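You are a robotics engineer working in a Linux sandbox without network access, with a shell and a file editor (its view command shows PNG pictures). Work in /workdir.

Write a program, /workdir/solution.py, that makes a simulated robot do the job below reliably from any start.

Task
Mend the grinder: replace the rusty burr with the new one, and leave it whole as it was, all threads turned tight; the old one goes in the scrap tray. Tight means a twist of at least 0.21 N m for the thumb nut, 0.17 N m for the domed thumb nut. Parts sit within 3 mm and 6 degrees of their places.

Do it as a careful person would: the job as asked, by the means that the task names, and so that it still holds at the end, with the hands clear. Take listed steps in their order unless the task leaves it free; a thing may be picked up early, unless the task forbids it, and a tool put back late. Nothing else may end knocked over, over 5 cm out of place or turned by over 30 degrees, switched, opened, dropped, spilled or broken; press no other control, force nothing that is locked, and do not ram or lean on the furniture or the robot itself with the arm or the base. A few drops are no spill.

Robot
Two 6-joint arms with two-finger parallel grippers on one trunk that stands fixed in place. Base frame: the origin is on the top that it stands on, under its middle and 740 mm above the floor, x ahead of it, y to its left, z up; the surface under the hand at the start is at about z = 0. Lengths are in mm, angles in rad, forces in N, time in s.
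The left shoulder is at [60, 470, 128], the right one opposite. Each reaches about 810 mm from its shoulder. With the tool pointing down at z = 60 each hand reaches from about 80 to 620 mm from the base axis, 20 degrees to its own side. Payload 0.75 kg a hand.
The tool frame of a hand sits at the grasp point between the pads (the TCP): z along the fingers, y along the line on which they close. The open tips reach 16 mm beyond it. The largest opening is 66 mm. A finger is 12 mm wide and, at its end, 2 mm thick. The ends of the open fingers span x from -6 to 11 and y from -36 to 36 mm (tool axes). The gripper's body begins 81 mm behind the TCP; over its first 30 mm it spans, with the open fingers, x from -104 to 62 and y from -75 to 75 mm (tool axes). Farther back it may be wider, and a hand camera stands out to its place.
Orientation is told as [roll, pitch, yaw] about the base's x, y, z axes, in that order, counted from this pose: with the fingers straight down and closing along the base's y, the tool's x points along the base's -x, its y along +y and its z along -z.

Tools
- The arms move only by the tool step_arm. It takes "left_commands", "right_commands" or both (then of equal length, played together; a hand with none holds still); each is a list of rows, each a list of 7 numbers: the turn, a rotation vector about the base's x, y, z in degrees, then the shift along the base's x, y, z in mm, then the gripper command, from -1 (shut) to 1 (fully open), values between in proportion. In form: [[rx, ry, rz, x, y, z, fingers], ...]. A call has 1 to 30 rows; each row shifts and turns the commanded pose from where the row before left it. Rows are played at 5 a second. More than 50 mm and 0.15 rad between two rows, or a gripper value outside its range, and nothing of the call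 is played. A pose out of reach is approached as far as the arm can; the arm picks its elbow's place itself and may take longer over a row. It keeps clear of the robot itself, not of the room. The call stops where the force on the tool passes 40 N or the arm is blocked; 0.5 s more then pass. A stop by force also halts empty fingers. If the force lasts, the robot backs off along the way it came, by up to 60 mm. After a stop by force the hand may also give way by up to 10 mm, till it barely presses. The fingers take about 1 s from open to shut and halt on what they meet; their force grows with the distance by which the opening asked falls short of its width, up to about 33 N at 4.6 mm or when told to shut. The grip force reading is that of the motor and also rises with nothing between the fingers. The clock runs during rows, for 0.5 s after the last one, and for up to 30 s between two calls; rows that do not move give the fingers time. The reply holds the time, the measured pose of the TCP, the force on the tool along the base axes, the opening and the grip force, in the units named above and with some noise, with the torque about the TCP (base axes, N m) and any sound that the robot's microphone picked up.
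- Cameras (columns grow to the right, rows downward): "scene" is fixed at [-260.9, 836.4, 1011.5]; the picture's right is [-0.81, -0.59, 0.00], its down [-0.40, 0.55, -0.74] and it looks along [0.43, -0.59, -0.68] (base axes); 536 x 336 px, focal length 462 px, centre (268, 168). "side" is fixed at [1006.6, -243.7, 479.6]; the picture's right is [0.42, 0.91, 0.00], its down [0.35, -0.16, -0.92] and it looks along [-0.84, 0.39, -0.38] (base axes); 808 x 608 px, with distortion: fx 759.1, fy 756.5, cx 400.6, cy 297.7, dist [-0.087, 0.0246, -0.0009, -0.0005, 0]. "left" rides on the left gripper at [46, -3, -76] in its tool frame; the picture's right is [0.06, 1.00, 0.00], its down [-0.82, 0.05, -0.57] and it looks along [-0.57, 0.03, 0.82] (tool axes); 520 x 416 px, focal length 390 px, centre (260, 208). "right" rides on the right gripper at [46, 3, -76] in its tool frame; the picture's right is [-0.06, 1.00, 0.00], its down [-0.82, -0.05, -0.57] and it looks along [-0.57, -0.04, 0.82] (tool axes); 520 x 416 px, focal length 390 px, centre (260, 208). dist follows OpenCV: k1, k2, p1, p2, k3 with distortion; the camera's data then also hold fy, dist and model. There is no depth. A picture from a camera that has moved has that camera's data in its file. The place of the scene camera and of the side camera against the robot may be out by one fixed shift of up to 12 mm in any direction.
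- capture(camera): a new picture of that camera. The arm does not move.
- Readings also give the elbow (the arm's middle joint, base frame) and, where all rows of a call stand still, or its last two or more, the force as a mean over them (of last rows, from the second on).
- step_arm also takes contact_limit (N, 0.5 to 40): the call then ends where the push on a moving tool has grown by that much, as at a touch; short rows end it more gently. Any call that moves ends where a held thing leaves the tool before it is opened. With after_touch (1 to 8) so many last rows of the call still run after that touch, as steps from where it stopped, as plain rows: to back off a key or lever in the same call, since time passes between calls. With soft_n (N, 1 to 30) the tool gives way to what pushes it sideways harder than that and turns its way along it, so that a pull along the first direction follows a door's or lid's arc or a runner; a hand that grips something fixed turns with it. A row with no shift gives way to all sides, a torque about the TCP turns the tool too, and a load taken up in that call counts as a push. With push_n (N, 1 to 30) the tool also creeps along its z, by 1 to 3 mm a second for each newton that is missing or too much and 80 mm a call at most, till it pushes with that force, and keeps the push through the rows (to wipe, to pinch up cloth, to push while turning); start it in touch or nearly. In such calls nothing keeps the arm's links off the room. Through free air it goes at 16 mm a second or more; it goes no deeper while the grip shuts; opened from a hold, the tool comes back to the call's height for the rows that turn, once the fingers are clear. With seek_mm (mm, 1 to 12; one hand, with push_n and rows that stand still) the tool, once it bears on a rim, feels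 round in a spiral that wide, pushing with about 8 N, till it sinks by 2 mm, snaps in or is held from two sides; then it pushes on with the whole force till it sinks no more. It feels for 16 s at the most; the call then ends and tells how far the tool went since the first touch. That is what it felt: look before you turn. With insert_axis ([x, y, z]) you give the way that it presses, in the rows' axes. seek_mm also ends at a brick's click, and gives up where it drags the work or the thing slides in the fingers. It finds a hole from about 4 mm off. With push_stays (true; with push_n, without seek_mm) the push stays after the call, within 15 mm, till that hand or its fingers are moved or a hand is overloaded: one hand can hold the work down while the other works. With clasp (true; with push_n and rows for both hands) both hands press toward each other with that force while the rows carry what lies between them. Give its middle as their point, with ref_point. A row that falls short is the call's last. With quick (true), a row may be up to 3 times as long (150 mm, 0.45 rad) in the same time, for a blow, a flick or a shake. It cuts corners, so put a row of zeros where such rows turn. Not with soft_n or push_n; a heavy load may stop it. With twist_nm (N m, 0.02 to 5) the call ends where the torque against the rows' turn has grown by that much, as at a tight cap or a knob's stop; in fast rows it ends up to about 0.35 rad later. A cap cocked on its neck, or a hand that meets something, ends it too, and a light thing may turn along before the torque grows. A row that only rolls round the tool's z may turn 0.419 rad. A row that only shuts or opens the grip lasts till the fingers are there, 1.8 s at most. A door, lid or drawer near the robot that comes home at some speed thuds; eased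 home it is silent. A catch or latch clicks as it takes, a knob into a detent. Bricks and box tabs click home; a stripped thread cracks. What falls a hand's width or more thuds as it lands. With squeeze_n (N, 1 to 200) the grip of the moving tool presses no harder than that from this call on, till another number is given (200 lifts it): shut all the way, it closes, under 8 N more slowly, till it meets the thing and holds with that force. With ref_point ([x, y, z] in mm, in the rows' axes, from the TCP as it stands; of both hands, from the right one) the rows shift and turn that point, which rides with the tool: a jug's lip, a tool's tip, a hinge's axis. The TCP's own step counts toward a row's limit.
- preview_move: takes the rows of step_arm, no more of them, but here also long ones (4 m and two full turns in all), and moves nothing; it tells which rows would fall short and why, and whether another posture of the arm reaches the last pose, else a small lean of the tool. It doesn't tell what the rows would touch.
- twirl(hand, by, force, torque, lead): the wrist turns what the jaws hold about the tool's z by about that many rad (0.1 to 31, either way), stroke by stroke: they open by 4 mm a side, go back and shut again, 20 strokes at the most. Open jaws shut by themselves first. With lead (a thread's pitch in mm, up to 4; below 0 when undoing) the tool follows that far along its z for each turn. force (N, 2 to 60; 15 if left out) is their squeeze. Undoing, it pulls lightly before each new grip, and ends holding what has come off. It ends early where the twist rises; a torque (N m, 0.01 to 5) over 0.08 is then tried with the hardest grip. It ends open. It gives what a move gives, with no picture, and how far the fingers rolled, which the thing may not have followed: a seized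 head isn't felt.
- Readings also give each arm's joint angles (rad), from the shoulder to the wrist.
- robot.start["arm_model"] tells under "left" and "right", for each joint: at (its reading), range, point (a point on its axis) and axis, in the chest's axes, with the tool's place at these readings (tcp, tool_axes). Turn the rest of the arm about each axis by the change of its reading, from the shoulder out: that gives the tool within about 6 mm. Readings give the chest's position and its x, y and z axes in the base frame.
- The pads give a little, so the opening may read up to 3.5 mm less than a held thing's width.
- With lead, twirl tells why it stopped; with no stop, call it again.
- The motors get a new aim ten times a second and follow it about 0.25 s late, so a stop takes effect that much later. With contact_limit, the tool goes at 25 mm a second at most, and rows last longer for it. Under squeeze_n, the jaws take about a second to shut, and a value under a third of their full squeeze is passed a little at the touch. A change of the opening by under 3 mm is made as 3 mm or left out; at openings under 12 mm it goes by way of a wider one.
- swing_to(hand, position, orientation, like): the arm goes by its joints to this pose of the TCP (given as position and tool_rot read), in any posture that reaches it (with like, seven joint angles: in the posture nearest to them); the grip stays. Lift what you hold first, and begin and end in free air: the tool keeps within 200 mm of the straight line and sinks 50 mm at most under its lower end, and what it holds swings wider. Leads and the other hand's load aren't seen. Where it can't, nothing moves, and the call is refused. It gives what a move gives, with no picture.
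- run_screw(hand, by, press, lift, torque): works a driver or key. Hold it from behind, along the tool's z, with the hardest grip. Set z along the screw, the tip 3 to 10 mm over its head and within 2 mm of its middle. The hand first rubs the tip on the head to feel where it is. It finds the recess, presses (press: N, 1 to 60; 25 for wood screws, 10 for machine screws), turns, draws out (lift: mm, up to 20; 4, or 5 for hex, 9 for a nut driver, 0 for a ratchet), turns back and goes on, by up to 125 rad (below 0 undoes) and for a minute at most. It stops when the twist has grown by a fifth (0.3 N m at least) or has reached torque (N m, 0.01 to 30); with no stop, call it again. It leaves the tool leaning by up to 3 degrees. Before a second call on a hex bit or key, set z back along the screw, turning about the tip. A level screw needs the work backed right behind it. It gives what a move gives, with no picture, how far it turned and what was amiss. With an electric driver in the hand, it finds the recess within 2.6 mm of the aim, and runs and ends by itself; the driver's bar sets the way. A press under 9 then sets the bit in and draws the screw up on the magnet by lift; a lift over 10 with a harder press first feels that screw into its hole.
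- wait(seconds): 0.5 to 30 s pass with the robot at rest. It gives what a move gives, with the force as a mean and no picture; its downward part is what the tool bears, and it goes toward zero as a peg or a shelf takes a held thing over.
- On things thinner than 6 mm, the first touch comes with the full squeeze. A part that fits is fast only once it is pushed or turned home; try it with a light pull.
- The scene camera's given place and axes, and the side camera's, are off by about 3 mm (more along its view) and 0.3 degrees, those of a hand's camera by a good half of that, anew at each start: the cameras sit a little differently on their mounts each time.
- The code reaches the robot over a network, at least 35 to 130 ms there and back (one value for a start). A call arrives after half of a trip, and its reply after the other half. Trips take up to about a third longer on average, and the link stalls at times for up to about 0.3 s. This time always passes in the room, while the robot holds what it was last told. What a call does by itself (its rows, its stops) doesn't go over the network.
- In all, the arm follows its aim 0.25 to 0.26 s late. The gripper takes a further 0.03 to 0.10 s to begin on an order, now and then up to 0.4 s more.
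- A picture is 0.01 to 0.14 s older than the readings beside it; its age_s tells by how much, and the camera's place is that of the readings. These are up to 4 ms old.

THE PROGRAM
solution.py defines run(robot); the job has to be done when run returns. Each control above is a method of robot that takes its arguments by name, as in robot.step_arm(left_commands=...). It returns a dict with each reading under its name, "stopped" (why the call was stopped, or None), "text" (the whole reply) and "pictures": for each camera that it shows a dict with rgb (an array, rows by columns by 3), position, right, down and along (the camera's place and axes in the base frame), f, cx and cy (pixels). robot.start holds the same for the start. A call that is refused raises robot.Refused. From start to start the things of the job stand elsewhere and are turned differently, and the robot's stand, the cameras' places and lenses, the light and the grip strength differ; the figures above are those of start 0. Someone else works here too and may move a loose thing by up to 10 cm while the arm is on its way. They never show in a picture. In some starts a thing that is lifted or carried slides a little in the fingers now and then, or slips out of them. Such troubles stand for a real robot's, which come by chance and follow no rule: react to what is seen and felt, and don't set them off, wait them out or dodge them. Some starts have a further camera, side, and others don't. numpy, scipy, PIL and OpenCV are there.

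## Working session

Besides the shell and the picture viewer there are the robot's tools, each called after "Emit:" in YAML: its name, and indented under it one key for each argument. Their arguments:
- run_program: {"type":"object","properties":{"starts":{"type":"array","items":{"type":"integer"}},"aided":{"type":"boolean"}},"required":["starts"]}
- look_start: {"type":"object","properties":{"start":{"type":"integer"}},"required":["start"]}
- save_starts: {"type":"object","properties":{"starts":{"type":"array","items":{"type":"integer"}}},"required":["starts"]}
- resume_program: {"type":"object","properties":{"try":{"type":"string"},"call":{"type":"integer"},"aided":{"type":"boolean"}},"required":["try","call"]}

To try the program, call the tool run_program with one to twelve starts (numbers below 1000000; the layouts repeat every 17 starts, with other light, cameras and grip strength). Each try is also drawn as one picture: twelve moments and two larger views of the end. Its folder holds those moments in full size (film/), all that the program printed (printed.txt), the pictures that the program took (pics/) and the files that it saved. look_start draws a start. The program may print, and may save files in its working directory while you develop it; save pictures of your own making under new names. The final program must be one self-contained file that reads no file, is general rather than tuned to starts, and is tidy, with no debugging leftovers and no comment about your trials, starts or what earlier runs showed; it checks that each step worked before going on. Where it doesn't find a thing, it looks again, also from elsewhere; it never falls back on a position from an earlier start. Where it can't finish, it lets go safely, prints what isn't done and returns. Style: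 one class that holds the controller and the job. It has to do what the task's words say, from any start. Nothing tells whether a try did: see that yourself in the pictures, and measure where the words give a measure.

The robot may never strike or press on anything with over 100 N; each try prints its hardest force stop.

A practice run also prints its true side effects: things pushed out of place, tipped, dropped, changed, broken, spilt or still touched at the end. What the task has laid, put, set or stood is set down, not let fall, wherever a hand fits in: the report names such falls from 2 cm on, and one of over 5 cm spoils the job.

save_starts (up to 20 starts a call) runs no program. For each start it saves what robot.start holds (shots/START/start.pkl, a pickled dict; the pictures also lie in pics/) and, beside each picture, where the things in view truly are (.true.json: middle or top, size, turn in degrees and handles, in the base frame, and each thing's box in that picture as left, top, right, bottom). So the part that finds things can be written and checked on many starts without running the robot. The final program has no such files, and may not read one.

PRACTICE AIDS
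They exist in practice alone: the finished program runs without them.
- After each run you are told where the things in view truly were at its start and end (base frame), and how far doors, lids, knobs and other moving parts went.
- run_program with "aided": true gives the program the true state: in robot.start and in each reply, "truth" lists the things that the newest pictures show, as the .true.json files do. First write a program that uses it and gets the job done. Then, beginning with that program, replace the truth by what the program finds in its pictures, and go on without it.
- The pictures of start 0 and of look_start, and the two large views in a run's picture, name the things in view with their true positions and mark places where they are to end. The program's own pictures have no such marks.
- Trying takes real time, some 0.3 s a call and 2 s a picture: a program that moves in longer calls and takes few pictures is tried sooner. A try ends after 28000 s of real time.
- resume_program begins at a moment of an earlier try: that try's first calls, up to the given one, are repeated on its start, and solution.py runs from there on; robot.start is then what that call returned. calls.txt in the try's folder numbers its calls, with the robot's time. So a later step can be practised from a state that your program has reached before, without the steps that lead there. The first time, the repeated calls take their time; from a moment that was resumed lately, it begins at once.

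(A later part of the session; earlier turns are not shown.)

```bash
cd /workdir && cat p6*.py p7*.py
```

```text
    # ------------------------------------------------------------------------ the model of the scene

    def add(self, name, shape):
        size = len(self.covariance)
        self.covariance = np.pad(self.covariance, (0, 6))
        self.things[name] = Record(slot=slice(size, size + 6), shape=shape, on=None, pose=frame(), known=False)

    def enter(self, name, on, pose, doubt):
        """Start afresh with a thing, from its pose relative to what it is on."""
        thing = self.things[name]
        thing.on, thing.pose, thing.known = on, pose, True
        self.covariance[thing.slot], self.covariance[:, thing.slot] = 0, 0
        self.doubt(name, doubt)

    def doubt(self, name, more):
        """Add to the uncertainty of a thing, in the axes of what it is on."""
        slot = self.things[name].slot
        self.covariance[slot, slot] += more

    def hand_over(self, name, to, doubt):
        """From now on the thing moves with another (or with nothing)."""
        self.enter(name, to, inverse(self.where(to)) @ self.where(name), doubt)

    def forget(self, name):
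        self.hand_over(name, None, spread())
        for member in self.family(name):
            self.things[member].known = False

    def where(self, name):
        """The true pose of a thing in the base frame."""
        if name is None:
            return frame()
        if name in HANDS:
            return nudged(self.reading(name), self.arm_error(name, self.reply[name + "_position"]))
        return self.where(self.things[name].on) @ self.things[name].pose

    def middle(self, name):
        return carry(self.where(name), self.things[name].shape.middle)

    def basis(self, name):
        """The axes in which the filter counts a thing's errors."""
        if name in HANDS:
            return self.arm_axes(name, self.reply[name + "_position"])
        return self.where(self.things[name].on)[:3, :3]

    def chain(self, name):
        """A thing, what it is on, what that is on, and so on."""
        return [] if name is None else [name] + self.chain(self.things[name].on)

    def family(self, name):
        """A thing and all that is on it."""
        return [member for member in self.things if name in self.chain(member)]

    def known(self):
        return [name for name, thing in self.things.items() if thing.known and thing.shape.edges]

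    def held(self, hand):
        return next((name for name in PARTS if self.things[name].on == hand), None)

    def poses(self):
        return {name: thing.pose for name, thing in self.things.items()}

    def correct(self, poses, change):
        for name, thing in self.things.items():
            thing.pose = nudged(poses[name], change[thing.slot])

    # ------------------------------------------------------------------------ seeing

    def photograph(self, hand):
        """Take a picture; whatever may have shifted since the last one becomes less certain."""
        arm, now = self.arms[hand], self.reading(hand)
        travel = gap(arm.last_look, now)
        drift = min(0.25 + 0.012 * np.linalg.norm(travel[:3]) + 0.4 * np.linalg.norm(travel[3:]), 2.5)
        self.doubt(hand, spread(drift, drift, 0.06 + 0.15 * drift, 0.1 + 0.3 * drift))
        for name in self.known():
            if self.things[name].on is None:
                self.doubt(name, spread(0.2, 0, 0, 0.04 if name == "board" else 0.15))
            elif self.things[name].on == hand:
                self.doubt(name, slip(self.things[name].pose, min(drift, 1.2)))
        arm.last_look = now
        return self.as_view(hand, self.robot.capture(camera=hand)["pictures"][hand])

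    def as_view(self, hand, picture):
        view = develop(picture)
        view.hand, view.opening = hand, self.width(hand)
        camera, view.fingers = self.things[hand + " camera"].pose, np.zeros(view.rgb.shape[:2], np.uint8)
        edges = finger_edges(view.opening)
        for finger in (edges[:3], edges[3:]):
            tips = project(view, camera, [end for edge in finger for end in edge[2:4]])
            far = [tips[i] + 700 * unit(tips[i + 1] - tips[i]) for i in (0, 4)]
            cv2.fillConvexPoly(view.fingers, cv2.convexHull(np.vstack([tips, far]).astype(np.int32)), 1)
        view.fingers = cv2.dilate(view.fingers, np.ones((11, 11), np.uint8))
        return view

    def in_sight(self, view, points, border=3, past=()):
        """Which points are in the picture, and hidden by neither the fingers nor a known thing."""
        camera = self.where(view.hand + " camera")
        eye, pixels = camera[:3, 3], project(view, camera, points)
        sight = ((points - eye) @ camera[:3, 2] > 20) & (pixels > border).all(1) & (pixels < view.size - 1 - border).all(1)
        if view.hand + " fingers" in past or not sight.any():
            return sight
        points, pixels = points[sight], pixels[sight].astype(int)
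        _, y, z = carry(inverse(self.where(view.hand)), points).T
        between = (z < FINGER_TIP) & (np.abs(y) < view.opening / 2 + 0.1 * np.minimum(FINGER_TIP - z, 40) - 0.5)
        blocked, rays = (view.fingers[pixels[:, 1], pixels[:, 0]] > 0) & ~between, unit(points - eye)
        for name in {*self.known(), *past}:
            shape, pose = self.things[name].shape, self.where(name)
            towards = carry(pose, shape.middle) - eye
            if (rays @ towards).max() ** 2 > towards @ towards - shape.size ** 2:
                blocked |= hidden(shape.solids, carry(inverse(pose), points), carry(inverse(pose), eye))
        sight[sight] = ~blocked
        return sight

    def edges_in(self, view, names, spacing=4.5):
        """The points of these things' edges that the model expects to be visible."""
        camera, rows = self.where(view.hand + " camera"), []
        for index, name in enumerate(names):
            pose = self.where(name)
            eye = carry(inverse(pose), camera[:3, 3])
            for edge in self.things[name].shape.edges:
                points, along, outward = trace(edge, eye, spacing * max(np.linalg.norm(eye), 80) / view.f)
                rows.append((carry(pose, points), along @ pose[:3, :3].T, outward @ pose[:3, :3].T,
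                             np.full(len(points), edge[1]), np.full(len(points), index)))
        columns = [np.concatenate(column) for column in zip(*rows)]
        sight = self.in_sight(view, columns[0], past=names)
        points, along, outward, contrast, owner = (column[sight] for column in columns)
        pixels = project(view, camera, points)
        normals = unit(project(view, camera, points + 0.1 * along) - pixels)[:, ::-1] * (1, -1)
        normals *= np.copysign(1, ((project(view, camera, points + 0.1 * outward) - pixels) * normals).sum(1))[:, None]
        return Record(points=points, pixels=pixels, normals=normals, contrast=contrast, owner=owner)

    def sensitivity(self, view, names, seen, directions):
        """How far each point moves in the picture, along its direction, with every unknown."""
        camera = self.where(view.hand + " camera")
        local = carry(inverse(camera), seen.points)
        slope = np.c_[directions, -(directions * local[:, :2]).sum(1) / local[:, 2]] * view.f / local[:, 2:]
        slope = slope @ camera[:3, :3].T
        jacobian = np.zeros((len(local), len(self.covariance)))
        movers = [(seen.owner == i, name, 1) for i, name in enumerate(names)]
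        for rows, name, sign in movers + [(np.ones(len(local), bool), view.hand + " camera", -1)]:
            for link in self.chain(name) if rows.any() else ():
                axes, lever = self.basis(link), seen.points[rows] - self.where(link)[:3, 3]
                jacobian[rows, self.things[link].slot] += sign * np.c_[slope[rows] @ axes, np.cross(lever, slope[rows]) @ axes]
        return jacobian

    def first_guess(self, view, names, reach):
        """The likeliest change of the unknowns that slides these things onto their edges."""
        seen = self.edges_in(view, names)
        if len(seen.points) < 12:
            return None
        shift, _ = slide(view, seen, reach)
        jacobian = np.array([self.sensitivity(view, names, seen, np.tile(axis, (len(seen.points), 1))).mean(0) for axis in np.eye(2)])
        return self.covariance @ jacobian.T @ np.linalg.solve(jacobian @ self.covariance @ jacobian.T + np.eye(2), shift)

    def fit(self, view, names, change=None, widest=12.0):
        """Fit the things' edges to the picture and update the filter; notes in the view how well each fits."""
        size, before = len(self.covariance), self.poses()
        change = np.zeros(size) if change is None else change
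        for share, least in ((1.3, 2.5), (1.0, 2.5), (0.7, 2), (0.45, 2), (0.3, 1.5), (0.15, 1.2), (0, 1), (0, 1)):
            self.correct(before, change)
            seen = self.edges_in(view, names)
            if len(seen.points) < 6:
                self.correct(before, 0 * change)
                return
            jacobian = self.sensitivity(view, names, seen, seen.normals)
            expected = np.sqrt(np.maximum(((jacobian @ self.covariance) * jacobian).sum(1), 0))
            width = np.maximum(share * np.minimum(expected, widest), least)
            offsets, strength = crossings(view, seen, int(2.5 * width.max()) + 1)
            votes = strength * np.exp(-0.5 * (offsets / width[:, None]) ** 2)
            total = votes.sum(1)
            residual = (votes * offsets).sum(1) / (total + 1e-9)
            weighted = jacobian.T * total / (total + 0.15) / (1.5 + width) ** 2
            information = weighted @ jacobian
            gain = np.linalg.solve(np.eye(size) + self.covariance @ information, self.covariance)
            change = gain @ (weighted @ residual + information @ change)
        self.correct(before, change)
        self.covariance = (gain + gain.T) / 2
        view.hits.update({name: np.minimum(2 * total[seen.owner == i], 1) for i, name in enumerate(names)})

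    def find_fingers(self, hand):
        """Learn from the fingers in the first picture how the camera sits on the hand."""
        view, names = self.as_view(hand, self.robot.start["pictures"][hand]), [hand + " fingers"]
        self.fit(view, names, self.first_guess(view, names, 24), widest=6)

    def missing(self, view, name, least=0.4):
        """Whether a thing, with all that is on it, should be plain to see in the picture, and isn't."""
        share, count = support([view], self.family(name))
        return count >= (60 if name == "body" else 30) and share < least

    def look(self, hand, *watched):
        """Take a picture and bring the model up to date, following watched things that have moved a little."""
        view, names = self.photograph(hand), self.known()
        if not names:
            return view
        before, covariance, slot = self.poses(), self.covariance, self.things[hand].slot
        if covariance[slot, slot][3, 3] > np.radians(1.2) ** 2:
            self.fit(view, names, self.first_guess(view, names, 56), widest=8)
            return view
        self.fit(view, names)
        strayed = [name for name in dict.fromkeys(("body", self.held(hand), *watched))
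                   if name in names and self.things[name].on != "body"
                   and self.missing(view, name, 0.7 if name == self.held(hand) else 0.55)]
        if strayed:
            self.correct(before, np.zeros(len(covariance)))
            self.covariance = covariance
            for name in strayed:
                self.follow(view, name)
            self.fit(view, names)
        return view

    def follow(self, view, name):
        """Find a thing again close to where it was."""
        thing, pose, tool = self.things[name], self.where(name), self.where(view.hand)
        if thing.on in HANDS:
            swings = [0] if PARTS[name].tight else np.radians(np.arange(-42, 43, 6))
            poses = [swung(frame(place=slid * tool[:3, 2]) @ pose, angle * tool[:3, 1], carry(tool, PAD * UP))
                     for slid, angle in product((-4, 0, 4, 8), swings)]
        else:
            poses = [swung(pose, angle * UP, self.middle(name))
                     for angle in np.radians(np.arange(-15, 16, 3) if thing.shape.period else [0])]
        stayed, moved = self.match(view, name, [pose], 4), self.match(view, name, poses, 10 if thing.on in HANDS else WIDEST_SLIDE)
        if moved and moved[0].score > max(LIKELY, stayed[0].score + 0.08 if stayed else 0):
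            thing.pose = inverse(self.where(thing.on)) @ moved[0].pose
            self.doubt(name, slip(thing.pose, 2) + spread(1) if thing.on in HANDS else spread(3, 0, 0, 3))

    def match(self, view, name, poses, reach):
        """Slide a thing level from each pose to where it lies best on the picture's edges; best first."""
        thing, camera, found = self.things[name], self.where(view.hand + " camera"), []
        kept, eye = thing.pose, camera[:3, 3]
        for pose in poses:
            thing.pose = inverse(self.where(thing.on)) @ pose
            seen = self.edges_in(view, self.family(name), 6)
            if len(seen.points) >= 10:
                shift, total = slide(view, seen, reach)
                anchor = seen.points.mean(0)
                ray = camera[:3, :3] @ np.append((project(view, camera, anchor) + shift - view.centre) / view.f, 1)
                way = eye + ray * (anchor[2] - eye[2]) / ray[2] - anchor
                found.append(Record(score=total / (len(seen.points) + 8), pose=frame(place=way) @ pose))
        thing.pose = kept
        return sorted(found, key=score, reverse=True)

    # ------------------------------------------------------------------------ finding things

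    def inside_board(self, places):
        """How far these places lie within the board's edge."""
        if not self.things["board"].known:
            return np.zeros(np.shape(places)[:-1])
        return (BOARD_HALF - np.abs(carry(inverse(self.where("board")), places)[..., :2])).min(-1)

    def ground(self, places, beyond=0.0):
        return np.where(self.inside_board(places) > -3, BOARD_TOP, beyond)

    def seat(self, name):
        return self.where("body") @ PARTS[name].seat

    def above_seat(self, name):
        return self.where(name)[2, 3] - self.seat(name)[2, 3]

    def pin_height(self, name):
        return PARTS[name].pin_top - PARTS[name].seat[2, 3]

    def on_pin(self, name):
        """Whether a part is on the shaft or on its stud, at whatever height."""
        pose = self.where(name)
        return (apart(pose[:3, 3], self.seat(name)[:3, 3]) < 0.22 * PARTS[name].shape.width and tilt_of(pose) < 0.35
                and -4 < self.above_seat(name) < self.pin_height(name) + 2)

    def view_of(self, spot, distance, side=0.0, hand=None):
        """Look at a spot from about this far, turned so much to one side; with the nearer hand if none is given."""
        hand, cloud = hand or self.nearer_hand(spot), self.obstacles()
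        for more, turned in product((0, 40, 80, 130), (side, side / 2, 0, 0.8, -0.8, 2.3, -2.3)):
            back = frame(TOOL_DOWN, (46 - 0.36 * (distance + more), 0, 0.93 * (distance + more) - 76))
            pose = self.within_reach(hand, upright(*spot, self.azimuth(hand, spot) + turned) @ back, spot)
            if self.strain(hand, pose) < np.inf and self.can_pass(hand, pose, cloud):
                self.travel(hand, pose, None if self.held(hand) else FULL_OPENING)
                return self.look(hand)
        return None

    def hiding_places(self, name):
        """Spots on the board and the table, and for a dropped part on the grinder, close enough to miss nothing."""
        spots = np.array(list(product(np.arange(140, 501, 60), np.arange(-420, 541, 60), [LID_TOP])))
        if name != "body":
            spots[:, 2] = self.ground(spots)
        if name in self.handled:
            tops = [*product((-60, 0, 60), (-30, 30), [0]), *product((0, *STUDS), [0], [FLANGE_TOP]), (0, 0, HOPPER_TOP)]
            spots = np.vstack([carry(self.where("body"), tops), spots])
        return spots

    def footholds(self, name, eye, middle):
        """Where a thing could stand that is seen in the direction of a place, at whatever distance."""
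        ground = LID_TOP if name == "body" else self.ground(middle)
        if name not in self.handled:
            return [np.append(middle[:2], ground)]
        levels, half = [ground, *LID_TOP + np.array([0, FLANGE_TOP, HOPPER_TOP])], self.things[name].shape.middle[2]
        spots = [eye + (level + half - eye[2]) / (middle - eye)[2] * (middle - eye) - half * UP for level in levels]
        return spots[:1] + [spot for spot in spots[1:] if (np.abs(carry(inverse(self.where("body")), spot)[:2]) < (100, 70)).all()]

    def pin_poses(self, name):
        """How a part can come to rest on its pin."""
        part = PARTS[name]
        heights = (0, THREAD_LENGTH) if part.tight else (0, *part.ledges)
        return [self.seat(name) @ upright(0, 0, height, yaw)
                for height, yaw in product(heights, np.arange(0, part.shape.period or 0.01, np.radians(5)))]

    def guesses(self, name, spots, fine=False):
        """Poses to try: each way that a thing can lie, at each of the spots."""
        shape, poses, step = self.things[name].shape, [], np.radians(5 if fine else 10)
        if name == "body":
            half = np.pi if self.things["crank"].on == "body" else np.pi / 2
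            return [upright(*spot, yaw_of(self.where(name)) + angle) for spot in spots for angle in np.arange(-half, half, step)]
        rests = shape.rests if name in self.handled else shape.rests[:1]
        if fine and name in PARTS and not shape.period:
            rests = tipped(0, 15, 30, 50, 70, 90, 110, 135, 160, 180)[:6 if shape is SHAPES["nut"] else None]
        for rest in rests:
            lying = frame(place=-carry(rest, shape.middle) * (1, 1, 0) - (carry(rest, shape.cloud)[:, 2].min() - 0.3) * UP) @ rest
            if shape.period:
                yaws = np.arange(0, shape.period, step)
            else:
                yaws = [0] if abs(rest[2, 2]) > 0.99 else np.arange(0, 2 * np.pi, np.radians(22.5 if fine else 36))
            poses += [upright(*spot, yaw) @ lying for spot in spots for yaw in yaws]
        return poses

    def can_lie(self, name, pose):
        """Whether there is room for a thing at this pose, and something under it."""
        shape = self.things[name].shape
        points, middle = carry(pose, shape.cloud), carry(pose, shape.middle)
        others = set(self.known()) - set(self.family(name))
        depths = [distance_to(self.things[other].shape.solids, carry(inverse(self.where(other)), points)) for other in others]
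        if any((depth < -1.5).mean() > 0.2 for depth in depths):
            return False
        if name in PARTS and self.headroom(points) > 25:
            return any(depth.min() < 6 for depth in depths)
        return middle[0] > 100 and self.before_leaflet(points) > -15 and (name not in PARTS or self.headroom(points) > -14)

    def mask_known(self, view):
        """Leave out of further matches in a picture the edges that known things account for."""
        if not view.masked and self.known():
            for u, v in self.edges_in(view, self.known(), 2).pixels:
                cv2.circle(view.unexplained, (round(u), round(v)), 2, 0, -1)
            view.maps, view.masked = {}, True

    def likely_poses(self, view, name, spots, fine=False):
        """Where a thing could be near these spots; best first."""
        self.mask_known(view)
        found = self.match(view, name, self.guesses(name, spots, fine), 44)
        found = self.match(view, name, [guess.pose for guess in found[:60]], 6)
        return [guess for guess in found if guess.score > LIKELY and self.can_lie(name, guess.pose)]

    def search(self, name, around, within=np.inf, rounds=3):
        """Look for a thing, nearest to a place first; returns whether it is found.

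        Each further round looks from another side and is content with less.
        """
        pinned, shape = name in self.handled and self.on_pin(name), self.things[name].shape
        self.forget(name)
        for side, promise, stricter in ((0, 0.27, 0.11), (1.1, LIKELY, 0.05), (-1.1, LIKELY, -0.03))[:rounds]:
            proof = shape.proof + stricter * (name in self.handled)
            if pinned and self.examine(name, around, proof - (0.1 if PARTS[name].tight else 0.3)):
                return True
            spots, refuted = self.hiding_places(name), []
            spots = spots[np.argsort(apart(spots, around))][np.sort(apart(spots, around)) < within]
            while len(spots):
                view, covered, found = self.view_of(spots[0], 320, side), np.zeros(len(spots), bool), []
                if view:
                    eye = self.where(view.hand + " camera")[:3, 3]
                    covered = self.in_sight(view, spots + 12 * UP, 30) & (np.linalg.norm(spots - eye, axis=1) < 450)
                    found = self.likely_poses(view, name, spots[covered])
                covered[0] = True
                spots, most = spots[~covered], len(refuted) + 3
                for middle in [carry(guess.pose, shape.middle) for guess in found if guess.score > promise]:
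                    if len(refuted) < most and all(apart(middle, at) > 30 for at in refuted):
                        if self.examine(name, middle, proof):
                            return True
                        refuted.append(middle)
        return False

    def likeliest_pose(self, name, middle, distance):
        """How a thing seems to lie near a place, and the last picture taken for that.

        One picture leaves the distance of a dropped part open, so its guesses are weighed in two more.
        """
        shape, view, found = self.things[name].shape, self.view_of(middle, distance), []
        for spot in self.footholds(name, self.where(view.hand + " camera")[:3, 3], middle) if view else ():
            found += self.likely_poses(view, name, [spot], fine=True)[:25]
        if view and name in self.handled:
            for guess in found:
                guess.score += 0.05 * any(abs(tilt_of(guess.pose) - tilt_of(rest)) < 0.1 for rest in shape.rests)
            if apart(middle, self.seat(name)[:3, 3]) < 30 + shape.size:
                found += [Record(score=guess.score + 0.12, pose=guess.pose) for guess in self.match(view, name, self.pin_poses(name), 4)[:10]]
            for side in (1.1, -1.1) if found else ():
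                view = self.view_of(carry(max(found, key=score).pose, shape.middle), distance, side) or view
                self.mask_known(view)
                for guess in found:
                    for again in self.match(view, name, [guess.pose], 6 if guess.pose[2, 3] > 60 else 20):
                        guess.score, guess.pose = guess.score + again.score, again.pose
        return max(found, key=score).pose if found else None, view

    def examine(self, name, middle, proof):
        """Look at a place closely from three sides; if that share of a thing's edges shows, it is known from then on."""
        distance = 160 + self.things[name].shape.size
        pose, view = self.likeliest_pose(name, middle, distance)
        if pose is None:
            return False
        self.enter(name, None, pose, spread(4, 5, 9, 6) if name in PARTS else spread(4, 0, 0, 4))
        for member in self.family(name):
            self.things[member].known = True
        self.fit(view, self.family(name), widest=6)
        views = [view]
        for side in (0, 0.9) if name in self.handled else (0.9, -0.9):
            if support(views, self.family(name))[0] > proof - 0.15:
                views += filter(None, [self.view_of(self.middle(name), distance, side)])
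        if support(views, self.family(name))[0] < proof or not self.can_lie(name, self.where(name)):
            self.forget(name)
            return False
        if name in PARTS:
            self.bed_down(name)
        return True

    def bed_down(self, name):
        """A part that seems to be on its pin, or to stand on something level, is taken to."""
        pose = self.where(name)
        level = min(self.ground(pose[:3, 3]), LID_TOP, LID_TOP + FLANGE_TOP, key=lambda level: abs(level - pose[2, 3]))
        if self.on_pin(name):
            self.hand_over(name, "body", spread(1, 1.5, 3, 2))
        elif tilt_of(pose) < 0.2 and abs(pose[2, 3] - level) < 5:
            self.enter(name, None, upright(*pose[:2, 3], level, yaw_of(pose)), spread(1.5, 0.3, 0.7, 2))

    def locate(self, name, around=None):
        """See to it that the place of a thing is known."""
        if not self.things[name].known and not self.search(name, self.middle(name) if around is None else around):
            raise Setback(f"can't find the {name}")

    def find_board(self):
        """Find the board by the rim at one of its ends."""
        poses = [upright(x, y, BOARD_TOP, yaw) for x, y, yaw in
                 product((280, 330, 380), range(-150, 201, 50), np.radians(np.arange(-96, -83, 1.5)))]
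        for y, side in product((400, -340), (0.7, -0.3)):
            view = self.view_of(np.array([330.0, y, BOARD_TOP]), 380, side * np.sign(y))
            found = self.match(view, "board", [guess.pose for guess in self.match(view, "board", poses, 36)[:20]], 8)
            if found:
                self.enter("board", None, found[0].pose, spread(6, 0, 0, 1.5))
                self.fit(view, ["board"])
                slot = self.things["board"].slot
                if support([view], ["board"])[0] > 0.6 and self.covariance[slot, slot].diagonal()[:2].max() < 5.5 ** 2:
                    return
                self.forget("board")
        raise Setback("can't find the board")
```

```bash
cd /workdir && cat p8*.py
```

```text
    # ------------------------------------------------------------------------ keeping clear

    def obstacles(self, *but):
        """Points all over the known things that no hand holds."""
        names = [name for name in self.known() if name not in but and self.things[name].on not in HANDS]
        return np.vstack([MAST] + [carry(self.where(name), self.things[name].shape.cloud) for name in names])

    def headroom(self, points, beyond=0.0):
        return (points[:, 2] - self.ground(points, beyond)).min()

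    def before_leaflet(self, points):
        """How far the points stay in front of the leaflet that leans behind the board."""
        foot = self.where("board")[0, 3] + BOARD_HALF[1] + 20 if self.things["board"].known else 490
        return (foot + 0.4 * points[:, 2] - points[:, 0]).min()

    def has_room(self, tool, cloud, least, most, margin, above=0.5, beyond=0.0):
        """Whether the hand, at openings from least to most, keeps a margin from the points and stays above the ground."""
        tips = [(x, side * (most / 2 + 2), FINGER_TIP) for x, side in product((-1.9, 8.2), (-1, 1))]
        corners = carry(tool, np.vstack([tips, PALM_POINTS]))
        return (self.headroom(corners, beyond) > above and self.before_leaflet(corners) > margin
                and distance_to_hand(carry(inverse(tool), cloud), least, most).min() > margin)

    def can_pass(self, hand, tool, cloud):
        """Whether the hand and its load may travel through this pose; unknown ground is given a wide berth."""
        name = self.held(hand)
        if name:
            pose, shape = tool @ self.things[name].pose, self.things[name].shape
            points, others = carry(pose, shape.cloud), carry(inverse(pose), cloud)
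            if min(self.headroom(points), self.before_leaflet(points), distance_to(shape.solids, others).min()) < 24:
                return False
        beyond = 110 if abs(tool[1, 3]) > 300 else BOARD_TOP
        return (self.has_room(tool, cloud, 0, self.things[name].shape.width if name else FULL_OPENING, 16, 20, beyond)
                and (self.things["body"].known or tool[2, 3] > 225))

    def fly(self, hand, goal, opening=None):
        """Go to a true pose: up as far as the things on the way ask, across, and down."""
        start, cloud, floor = self.where(hand), self.obstacles(), 0
        way = np.array([start] + self.path(hand, start, goal, 25, 0.125))
        for pose in way:
            height = max(floor, pose[2, 3])
            while height < 400 and not self.can_pass(hand, self.within_reach(hand, raised(pose, height - pose[2, 3])), cloud):
                floor = height = height + 8
        way = [self.within_reach(hand, pose) for pose in raised(way, np.maximum(floor - way[:, 2, 3], 0))]
        # The tool trails its aim, so the aim waits at each corner.
        rise, descent = (2 * (floor > pose[2, 3]) for pose in (start, goal))
        self.move(hand, *way[:1] * rise, *way, *way[-1:] * descent, goal, pace=30, opening=opening)

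    def go_home(self, hand):
        if not self.arms[hand].idle:
            self.fly(hand, frame(TOOL_DOWN, self.arms[hand].shoulder * (1, 0.92, 0) + (220, 0, 290)))
            self.arms[hand].idle = True

    def travel(self, hand, goal, opening=None):
        """Go to a true pose, with the other hand out of the way."""
        self.go_home(self.other(hand))
        self.fly(hand, goal, opening)

    # ------------------------------------------------------------------------ choosing grips and places

    def rise(self, name):
        """How far a part has to go straight up to be free."""
        return self.pin_height(name) + 5 - self.above_seat(name) if self.on_pin(name) else 20

    def grips(self, name):
        """Tool poses, in a part's own frame, at which the pads can close on it."""
        part, pose = PARTS[name], self.where(name)
        spins = np.arange(4) * np.pi / 2 if name == "crank" else np.arange(24) * np.pi / 12 + bearing(pose[2])
        spins = np.array([upright(0, 0, 0, spin) for spin in spins if abs(pose[2, :3] @ heading(spin + np.pi / 2)) < 0.26])
        hold = frame(TOOL_DOWN) @ frame(place=(0 if part.tight else -3, 0, -PAD))
        leans = np.array([raised(pitched(-lean), part.shape.pad + 4.6 * abs(np.sin(lean)) * np.cos(lean)) @ hold
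                          for lean in np.radians(np.arange(-180, 180, 5))])
        return (spins.reshape(-1, 1, 4, 4) @ leans).reshape(-1, 4, 4)

    def corridor(self, hand, tools, rise):
        """The strain of taking these tool poses and going straight up from them."""
        return np.maximum(self.strain(hand, tools), self.strain(hand, raised(tools, rise)))

    def can_grip(self, name, pose, grip, rise, cloud, margin, above=0.5):
        """Whether the hand has room to open round a part at this pose, and to go up from it."""
        shape = PARTS[name].shape
        return (distance_to_hand(carry(inverse(grip), shape.cloud), shape.opening, shape.opening).min() > 0.5
                and all(self.has_room(raised(pose @ grip, up), cloud, shape.width, shape.opening, margin, above)
                        for up in (0, rise / 3, rise)))

    def its_seat(self, name):
        """A target: poses for the part with a price for each, and what else a placing there has to meet."""
        part = PARTS[name]
        places = [self.seat(name) @ upright(0, 0, 0, yaw) for yaw in np.arange(part.ahead, 6.2, part.shape.period or np.pi / 12)]
        return Record(places=np.array(places), price=np.zeros(len(places)), rise=self.pin_height(name) + (2 if part.tight else 5),
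                      tilt=0, lean=0.1 if part.tight else 0.46, margin=0.5, spacing=None, on="body")

    def the_tray(self):
        places = [self.where("tray") @ upright(0, 0, TRAY_FLOOR, yaw) for yaw in np.arange(24) * np.pi / 12]
        return Record(places=np.array(places), price=np.zeros(24), rise=30, tilt=0, lean=0.6, margin=2, spacing=None, on="tray")

    def aside(self, name, tilt=0, toward=None):
        """Free places on the board: near the grinder, or handy for the arm that is to go on toward a place."""
        spots = carry(self.where("board"), list(product(range(-350, 351, 20), range(-110, 111, 20), [0])))
        taken = cKDTree(np.vstack([self.obstacles(name), *self.keep_off])[:, :2])
        from_grinder = apart(spots, self.where("body")[:3, 3])
        free = (taken.query(spots[:, :2])[0] > PARTS[name].shape.width / 2 + 30) & (from_grinder > 135)
        spots, price = spots[free], from_grinder[free] / 80
        if toward is not None:
            price += (np.maximum(apart(spots, self.arms[self.nearer_hand(toward)].shoulder) - 530, 0) / 20) ** 2
        places = np.array([upright(*spot) for spot in spots])[:, None] @ [upright(0, 0, 0, yaw) for yaw in np.arange(12) * np.pi / 6]
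        return Record(places=places.reshape(-1, 4, 4), price=np.repeat(price, 12), rise=30, tilt=tilt, lean=np.pi,
                      margin=10, spacing=26, on=None)

    def placement(self, hand, name, grip, target, cloud, limit=np.inf):
        """The easiest pose at the target for a part in this grip, with its cost, if one costs less than the limit."""
        shape, poses, lean = PARTS[name].shape, target.places, np.pi - tilt_of(grip)
        if lean > target.lean:
            return None
        if target.tilt:
            spin = yaw_of(grip)
            lying = pitched(np.copysign(target.tilt, grip[:3, 2] @ heading(spin))) @ upright(0, 0, 0, -spin)
            poses = poses @ raised(lying, -carry(lying, shape.cloud)[:, 2].min())
        costs = self.corridor(hand, poses @ grip, target.rise) + target.price
        for i in np.argsort(costs)[:300]:
            if costs[i] >= limit:
                break
            if target.spacing and (self.inside_board(carry(poses[i], shape.cloud)).min() < 16 or distance_to(
                    shape.solids, carry(inverse(poses[i]), np.vstack([cloud, *self.keep_off]))).min() < target.spacing):
                continue
            if self.can_grip(name, poses[i], grip, target.rise, cloud, target.margin, -3):
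                return Record(pose=poses[i], cost=costs[i])
        return None

    def plan(self, name, target):
        """The hand and the grip that bring a part from where it lies to a target most easily, if any do."""
        pose, grips, rise, cloud = self.where(name), self.grips(name), self.rise(name), self.obstacles(name)
        # The camera sees best how a long part is turned where the fingers close along its x.
        blind = 4 * np.abs(grips[:, 1, 1]) * bool(PARTS[name].shape.period)
        options = [(cost, hand, grip) for hand in HANDS for cost, grip in zip(self.corridor(hand, pose @ grips, rise) + blind, grips)]
        best, plan, placings = np.inf, None, 0
        for cost, hand, grip in sorted(options, key=lambda option: option[0]):
            if cost + target.price.min() >= best or placings > (8 if target.spacing else 200):
                break
            if self.can_grip(name, pose, grip, rise, cloud, 0.5):
                cost += 0 if self.on_pin(name) or self.can_grip(name, pose, grip, rise, cloud, 5) else 3
                found = self.placement(hand, name, grip, target, cloud, best - cost)
                if found:
                    best, plan = cost + found.cost, (hand, grip)
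                placings += plan is not None
        return plan
```

```bash
cd /workdir && cat p9*.py
```

```text
    # ------------------------------------------------------------------------ picking up and setting down

    def gripping(self, hand, name):
        return self.arms[hand].opening == 0 and abs(self.width(hand) - PARTS[name].shape.width) < 3.5

    def watch(self, hand, name):
        """Look, and make sure that a part is still there: in the fingers, or where it was."""
        view, on, lost = self.look(hand, name), self.things[name].on, None
        if on == hand:
            if not self.gripping(hand, name):
                raise Setback(f"the {name} has left the fingers")
        elif on == "body" and self.missing(view, on):
            lost = on
        elif self.missing(view, name, 0.4 if on != "body" else 0.25 * (name in self.handled)):
            lost = name
        if lost:
            self.forget(lost)
            raise Setback(f"the {lost} isn't where it was")
        return view

    def approach(self, hand, name, tool, rise):
        """Bring the open fingers down round a part; tool() gives the pose, from where the part is seen by then."""
        planned, top = self.middle(name), max(rise + 12, 45)
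        self.arms[hand].wide = PARTS[name].shape.opening
        self.travel(hand, self.within_reach(hand, raised(tool(), top)), self.arms[hand].wide)
        for up in [up for up in (60, 30, 14, 0) if up < top - 8]:
            self.watch(hand, name)
            if apart(self.middle(name), planned) > 12:
                raise Setback(f"the {name} has been moved")
            self.move(hand, self.within_reach(hand, raised(tool(), up)))
        self.watch(hand, name)
        self.settle(hand, tool())

    def grip(self, hand, name, squeeze=FULL_SQUEEZE):
        self.play(hand, opening=0, rest=1, squeeze_n=squeeze)
        self.handled.add(name)
        if not self.gripping(hand, name):
            self.forget(name)
            raise Setback(f"the fingers have missed the {name}")

    def hold(self, hand, name, pose):
        """From now on a part moves with the hand, at this pose in the tool's frame."""
        self.enter(name, hand, pose, slip(pose, 1) + spread(0.5, 1, 1, 0.5))
        self.arms[hand].taken = pose

    def take(self, hand, name, grip):
        self.approach(hand, name, lambda: self.where(name) @ grip, self.rise(name))
        self.grip(hand, name)
        self.hold(hand, name, inverse(self.where(hand)) @ self.where(name))
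        self.lift(hand, name)

    def lift(self, hand, name):
        """Raise a held part straight up, along its pin if it is on one, till it is free."""
        start, on_pin, hitches = self.where(hand), self.on_pin(name), 0
        top = start[2, 3] + self.rise(name)
        for count in range(1, 30):
            here = self.where(hand)[:3, 3]
            if here[2] > top - 3:
                self.watch(hand, name)
                return
            sideways = self.seat(name)[:3, 3] - self.where(name)[:3, 3] if on_pin else start[:3, 3] - here
            up = min(12 if on_pin else 25, top + 2 - here[2])
            self.glide(hand, frame(start[:3, :3], here + (*sideways[:2], up)), pace=5)
            hitch = self.where(hand)[2, 3] - here[2] < 0.3 * up
            hitches += hitch
            if hitches > 4:
                break
            if on_pin and (hitch or count % 3 == 0):
                self.watch(hand, name)
        self.sink(hand, lambda above: raised(start, above), 0)
        self.let_go(hand, name, "body" if on_pin else None)
        raise Setback(f"the {name} sticks")

    def sink(self, hand, tool, until):
        """Go down to tool(until) in short steps; returns False if something bears the load sooner."""
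        above = self.where(hand)[2, 3] - tool(0)[2, 3]
        heights = np.linspace(above, until, int(abs(above - until) / 12) + 2)[1:]
        return all(self.land(hand, tool(height)) for height in heights)

    def let_go(self, hand, name, on):
        """Open the fingers round a part that something else bears now, and go up clear of it."""
        self.hand_over(name, on, spread(1.5, 1.5, 3, 2))
        self.bed_down(name)
        self.ease(hand, PARTS[name].shape.opening)
        start = self.where(hand)
        for up in (16, max(self.rise(name) + 12, 45)):
            self.move(hand, self.within_reach(hand, raised(start, up)), pace=4 + up / 8)
            self.watch(hand, name)

    def set_down(self, hand, name, target):
        """Carry a held part to a target, which target() describes, and stand it there."""
        for _ in range(ATTEMPTS):
            there = target()
            found = self.placement(hand, name, inverse(self.things[name].pose), there, self.obstacles(name))
            if not found:
                raise Setback(f"there is no place for the {name}")

            def tool(above):
                return raised(found.pose, above) @ inverse(self.things[name].pose)

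            self.travel(hand, self.within_reach(hand, tool(60 if there.on else 30)))
            if not there.on:
                break
            before = self.where(there.on)[:3, 3]
            if self.missing(self.look(hand, there.on), there.on):
                self.forget(there.on)
                self.locate(there.on)
            elif apart(self.where(there.on)[:3, 3], before) < 5:
                break
        self.watch(hand, name)
        self.move(hand, tool(5))
        self.sink(hand, tool, -16)
        self.let_go(hand, name, there.on)

    def bring(self, name, target):
        """Pick a part up so that it can go to the target, righting it or passing it on first if need be."""
        for _ in range(ATTEMPTS):
            self.locate(name)
            plan = self.plan(name, target())
            if plan:
                self.take(plan[0], name, plan[1])
                return plan[0]
            for tilt in np.radians([0, 15, 30, 95, 110]):
                halfway = partial(self.aside, name, tilt, target().places[0, :3, 3])
                plan = self.plan(name, halfway()) if tilt < max(tilt_of(self.where(name)) - 0.7, 0.1) else None
                if plan:
                    break
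            else:
                break
            self.take(plan[0], name, plan[1])
            try:
                self.set_down(plan[0], name, halfway)
            except Setback:
                if not tilt:
                    raise
                self.recover()
            if tilt:
                self.forget(name)
        raise Setback(f"no grip brings the {name} to its place")

    def check_grip(self, hand, name):
        """Look at a held part; if it has slid or swung far in the fingers, it has to be taken anew."""
        view = self.watch(hand, name)
        change = self.things[name].pose @ inverse(self.arms[hand].taken)
        if np.linalg.norm(carry(change, PAD * UP) - PAD * UP) > (4.5 if PARTS[name].tight else 7) or tilt_of(change) > 0.25:
            raise Setback(f"the {name} has shifted in the fingers")
        return view

    def hover(self, hand, name, tool, height):
        """Bring a held part exactly over its seat; tool(height) gives the pose for a height above that."""
        for _ in range(4):
            self.move(hand, self.within_reach(hand, tool(height)))
            self.check_grip(hand, name)
            if self.is_at(hand, self.within_reach(hand, tool(height)), 0.9, 3):
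                return

    def line_up(self, hand, name, tool):
        """Bring a held part just over its pin."""
        top, planned = self.pin_height(name), self.seat(name)[:3, 3]
        if not self.is_at(hand, tool(top + 10), 5, 12):
            self.travel(hand, self.within_reach(hand, tool(top + 22)))
        if self.missing(self.check_grip(hand, name), "body") or apart(self.seat(name)[:3, 3], planned) > 12:
            self.forget("body")
            raise Setback("the grinder has been moved")
        self.move(hand, self.within_reach(hand, tool(top + 12)))
        self.check_grip(hand, name)
        self.hover(hand, name, tool, top + 4.5)

    def insert(self, hand, name):
        """Lower a held part over its pin until it rests, feeling round where it catches on a ledge."""
        part = PARTS[name]
        found = self.placement(hand, name, inverse(self.things[name].pose), self.its_seat(name), self.obstacles(name))
        if not found:
            raise Setback(f"the {name} sits badly in the fingers")
        yaw, offset = yaw_of(inverse(self.seat(name)) @ found.pose), FEELERS[0]
        feelers = {ledge: iter(FEELERS) for ledge in (self.pin_height(name), *part.ledges, 0)}

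        def tool(height):
            return self.seat(name) @ upright(*offset[:2], height, yaw + offset[2]) @ inverse(self.things[name].pose)

        self.line_up(hand, name, tool)
        while offset is not None:
            before = self.above_seat(name)
            ledge = next((ledge for ledge in feelers if ledge < before + min(1.5, ledge / 3)), 0)
            self.land(hand, tool(max(before - 12, ledge - 6)))
            self.check_grip(hand, name)
            above = self.above_seat(name)
            if above < -4 or before - 1.5 < above < part.seated:
                return
            if above > before - 1.5:
                offset = next(feelers[ledge], None)
                if offset is not None:
                    self.hover(hand, name, tool, above + 4)
        raise Setback(f"the {name} won't go down")

    # ------------------------------------------------------------------------ threads

    def on_axis(self, hand, name, twist):
        """The tool pose for turning a nut, at this twist of the wrist."""
        seat = self.seat(name)[:3, 3]
        pads = seat + (PARTS[name].shape.pad + np.clip(self.above_seat(name), 1, 7)) * UP
        return self.within_reach(hand, upright(*pads, self.azimuth(hand, seat) + twist) @ frame(TOOL_DOWN, PAD * UP))

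    def stroke_range(self, hand, name):
        """The least and the greatest twist of the widest stroke that has room round a nut; a leaning hand turns less."""
        shape, cloud, runs = PARTS[name].shape, self.obstacles(name), [[]]
        for twist in np.linspace(-WIDEST_TWIST, WIDEST_TWIST, 64):
            if self.has_room(self.on_axis(hand, name, twist), cloud, shape.width, shape.opening, 2.5):
                runs[-1].append(twist)
            else:
                runs.append([])
        run = max(runs, key=lambda run: len(run) - 2 * abs(np.mean(run or [0])))
        if len(run) < 6:
            raise Setback(f"there is no room to turn the {name}")
        half = 1.2 if tilt_of(self.on_axis(hand, name, 0)) < np.radians(178) else WIDEST_TWIST
        middle = np.clip(0, min(run[0] + half, np.mean(run)), max(run[-1] - half, np.mean(run)))
        return max(run[0], middle - half), min(run[-1], middle + half)

    def twist(self, hand, name):
        return wrap(yaw_of(self.where(hand)) - self.azimuth(hand, self.seat(name)[:3, 3]))

    def ready_stroke(self, hand, name, twist):
        """Open the fingers, roll back to this twist, and return to the nut's axis; a stroke may drag the grinder."""
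        self.roll(hand, twist - self.twist(hand, name), PARTS[name].shape.opening)
        self.doubt("body", spread(1.2, 0, 0, 0.8))
        self.watch(hand, name)
        if not self.is_at(hand, self.on_axis(hand, name, twist), 1.3, 3):
            self.settle(hand, self.on_axis(hand, name, twist))

    def stroke(self, hand, name, by, **options):
        """Turn the gripped nut, which climbs or sinks with that; returns whether a rise in twist ended it."""
        before = self.twist(hand, name)
        stopped = self.roll(hand, by, **options)
        lead = (self.twist(hand, name) - before) / (2 * np.pi) * THREAD_PITCH
        above = self.above_seat(name)
        self.things[name].pose = raised(self.things[name].pose, np.clip(above + lead, 0, THREAD_LENGTH) - above)
        self.doubt(name, spread(z=0.05 + abs(lead) / 3))
        return stopped

    def comes_free(self, hand):
        """Pull lightly on the gripped nut; returns whether it has come up."""
        start = self.where(hand)
        if all(self.glide(hand, self.within_reach(hand, raised(start, up))) > -lag for up, lag in ((5.5, 3), (14, 7))):
            return True
        self.glide(hand, start)
        return False

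    def unscrew(self, name):
        """Turn a nut off its thread and lift it; returns the hand that holds it."""
        hand = self.nearer_hand(self.seat(name)[:3, 3])
        low, high = self.stroke_range(hand, name)
        self.approach(hand, name, partial(self.on_axis, hand, name, low), 25)
        next_pull = (THREAD_LENGTH + 0.1 - (self.above_seat(name) if name in self.handled else 0)) / THREAD_PITCH
        for turns in np.arange(high - low, 2 * np.pi * MOST_TURNS, high - low) / (2 * np.pi):
            self.grip(hand, name)
            self.stroke(hand, name, high - low)
            if turns > next_pull:
                pose, next_pull = inverse(self.where(hand)) @ self.where(name), turns + 0.4
                if self.comes_free(hand):
                    self.hold(hand, name, pose)
                    self.watch(hand, name)
                    return hand
                self.doubt("body", spread(1.5, 0, 0, 1))
            self.ready_stroke(hand, name, low)
        raise Setback(f"the {name} doesn't come off")

    def catch_thread(self, hand, name):
        """Set a held nut on its stud and turn it, pressing lightly, till a pull no longer lifts it."""
        low, high = self.stroke_range(hand, name)
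        twists = np.linspace(high, low, int((high - low) / 0.38) + 2)
        press = 0.032 * apart(self.seat(name)[:3, 3], self.arms[hand].shoulder)
        for offset in FEELERS[:6]:
            def tool(height, twist=high):
                seat, grip = self.seat(name)[:3, 3] + (*offset[:2], height), inverse(self.things[name].pose)
                return self.within_reach(hand, upright(*seat, self.azimuth(hand, seat) + twist - yaw_of(grip)) @ grip, seat)

            self.line_up(hand, name, tool)
            self.sink(hand, tool, self.pin_height(name) - 7)
            rest = self.above_seat(name)
            self.glide(hand, *[tool(rest - press, twist) for twist in twists], tool(rest - 2, low))
            if not self.comes_free(hand):
                self.enter(name, "body", raised(PARTS[name].seat, THREAD_LENGTH), spread(0.4, 0.7, 1, 0.2))
                return
        raise Setback(f"the {name} doesn't catch its thread")

    def screw_on(self, hand, name):
        """Run a nut that is on its stud down the thread, and tighten it."""
        low, high = self.stroke_range(hand, name)
        if not self.is_at(hand, self.on_axis(hand, name, self.twist(hand, name)), 5, 8):
            self.approach(hand, name, partial(self.on_axis, hand, name, high), 25)
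        for _ in range(int(2 * np.pi * MOST_TURNS / (high - low))):
            self.ready_stroke(hand, name, high)
            self.grip(hand, name, SLIPPING_TWIST / PARTS[name].shape.grip_lever)
            stopped = self.stroke(hand, name, low - high, step=0.3 if self.above_seat(name) > 2.5 else 0.15, twist_nm=RUNNING_TWIST)
            if (stopped or self.above_seat(name) < 0.1) and self.tighten(hand, name, high):
                return
        raise Setback(f"the {name} doesn't come tight")

    def tighten(self, hand, name, high):
        """Draw a nut up with the hardest grip till the twist is enough; returns False if it still runs freely."""
        for attempt in range(4):
            self.ready_stroke(hand, name, high - 0.15 * attempt)
            self.grip(hand, name)
            readings = [0, 0]
            for count in range(24):
                self.stroke(hand, name, -0.03)
                readings.append(self.reply[hand + "_wrist_torque"][2])
                twist = np.mean(readings[-3:])
                if twist > RUNNING_TWIST and self.above_seat(name) > 3.5:
                    self.back_off(hand)
                    self.unscrew(name)
                    raise Setback(f"the {name} has jammed on its thread")
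                if twist > PARTS[name].tight + TWIST_MARGIN * (1 - attempt / 6):
                    self.tightened.add(name)
                    self.ease(hand)
                    return True
                if count > 10 and twist < 0.8 * RUNNING_TWIST:
                    return False
        raise Setback(f"the fingers slip on the {name} before it is tight")

    # ------------------------------------------------------------------------ the job

    def survey(self):
        self.locate("body", (330, 0))
        if not self.things["board"].known:
            for side in (0, 0.7):
                self.view_of(self.middle("hopper"), 240, side, self.other(self.nearer_hand(self.middle("body"))))
            self.find_board()
        left, right = carry(self.where("board"), [(-230, -60, 0), (230, 0, 0)])
        self.locate("new burr", left)
        self.keep_off = [carry(self.where("new burr"), SHAPES["peg"].cloud)]
        if not self.things["peg"].known:
            self.search("peg", left, within=90, rounds=1)
        self.locate("tray", right)

    def take_off(self, name):
        """Take a part off the grinder and stand it on the board."""
        self.locate("body")
        self.locate(name)
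        aside = partial(self.aside, name)
        if PARTS[name].tight and self.on_pin(name):
            self.set_down(self.unscrew(name), name, aside)
        elif self.middle(name)[2] > LID_TOP:
            self.set_down(self.bring(name, aside), name, aside)

    def in_tray(self, name):
        return (np.abs(carry(inverse(self.where("tray")), self.middle(name))) < (45, 35, 25)).all()

    def scrap(self, name):
        for thing in ("body", "tray", name):
            self.locate(thing)
        if not self.in_tray(name):
            self.set_down(self.bring(name, self.the_tray), name, self.the_tray)
        if not self.in_tray(name):
            raise Setback(f"the {name} isn't in the tray")

    def misfit(self, name):
        """Whether a part is seen to be off its seat; the crank droops till its nut is tight."""
        miss, period = gap(self.seat(name), self.where(name)), PARTS[name].shape.period
        askew = abs(wrap(yaw_of(self.where(name)) - yaw_of(self.seat(name)), period)) if period else 0
        droop = np.radians(7) if name == "crank" and "domed nut" not in self.tightened else 0
        return np.hypot(*miss[:2]) > 2.5 or miss[2] > PARTS[name].seated + 0.3 or max(tilt_of(self.where(name)) - droop, askew) > np.radians(6)

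    def seat_it(self, name):
        """From now on a part is taken to be on its seat."""
        yaw = yaw_of(inverse(self.seat(name)) @ self.where(name))
        self.enter(name, "body", PARTS[name].seat @ upright(0, 0, 0, yaw), spread(0.4, 0.2, 0.3, 0.5))

    def put_on(self, name):
        """Put a part back on its seat."""
        self.locate("body")
        self.locate(name)
        if not self.on_pin(name) or self.misfit(name):
            hand = self.bring(name, partial(self.its_seat, name))
            self.insert(hand, name)
            self.let_go(hand, name, "body")
        if self.misfit(name):
            raise Setback(f"the {name} isn't on its seat")
        if name != "crank":
            self.seat_it(name)

    def fasten(self, name):
        """Put a nut back on its stud and turn it tight."""
        self.locate("body")
        self.locate(name)
        hand = self.nearer_hand(self.seat(name)[:3, 3])
        if not self.on_pin(name):
            hand = self.bring(name, partial(self.its_seat, name))
            self.catch_thread(hand, name)
        if name not in self.tightened:
            self.screw_on(hand, name)
        self.seat_it(name)
        self.back_off(hand)

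    def check(self):
        """Look the mended grinder and the tray over once more."""
        self.doubt("crank", spread(0.5, 0.5, 4, 2))
        for side in (0.8, -0.8):
            self.view_of(self.middle("hopper"), 220, side)
        for name in ABOVE_THE_BURR:
            if self.misfit(name):
                print(f"The {name} seems to sit askew.")
        view = self.view_of(self.middle("tray"), 220)
        for name in ("tray", "rusty burr"):
            if self.missing(view, name):
                self.forget(name)
        self.scrap("rusty burr")

    def back_off(self, hand):
        """Open the fingers and raise them above everything."""
        start = self.where(hand)
        self.ease(hand, self.arms[hand].wide)
        if start[2, 3] < 205:
            self.glide(hand, self.within_reach(hand, raised(start, 15)), pace=5)
            self.move(hand, self.within_reach(hand, raised(start, max(205 - start[2, 3], 30))), pace=20)

    def recover(self):
        """Get the hands empty and clear after a setback; what they still hold is stood on the board."""
        for hand in HANDS:
            name = self.held(hand)
            for action in (self.put_away, self.lower_away, self.back_off) if name or not self.arms[hand].idle else ():
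                try:
                    action(hand)
                except (Setback, self.robot.Refused):
                    continue

    def put_away(self, hand):
        name = self.held(hand)
        if name and self.gripping(hand, name):
            self.lift(hand, name)
            self.set_down(hand, name, partial(self.aside, name))

    def lower_away(self, hand):
        """Give up what a hand is said to hold; if it is still in the fingers, it is first lowered till it rests."""
        name, start = self.held(hand), self.where(hand)
        if name:
            gripping = self.gripping(hand, name)
            self.forget(name)
            if gripping:
                self.sink(hand, lambda above: raised(start, above - start[2, 3]), 0)

    def attempt(self, text, step, *args):
        """Do one step of the job, trying again after a setback; returns whether it worked."""
        for _ in range(ATTEMPTS):
            try:
                step(*args)
                return True
            except (Setback, self.robot.Refused) as setback:
                print(f"Setback ({text}): {setback}")
                self.recover()
        return False

    def steps(self):
        return ([("find the things", self.survey)]
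                + [(f"take off the {name}", self.take_off, name) for name in reversed(ABOVE_THE_BURR)]
                + [("put the rusty burr in the tray", self.scrap, "rusty burr")]
                + [(f"put on the {name}", self.fasten if PARTS[name].tight else self.put_on, name)
                   for name in ("new burr", *ABOVE_THE_BURR)]
                + [("check the work", self.check)])

    def run(self):
        for hand in HANDS:
            self.find_fingers(hand)
            self.fix_aim(hand)
        steps = self.steps()
        while steps and self.attempt(*steps[0]):
            steps.pop(0)
        for hand in HANDS:
            self.attempt(f"withdraw the {hand} hand", self.go_home, hand)
        print("Not done: " + "; ".join(step[0] for step in steps) if steps else "The grinder is mended.")


def run(robot):
    GrinderRepair(robot).run()
```

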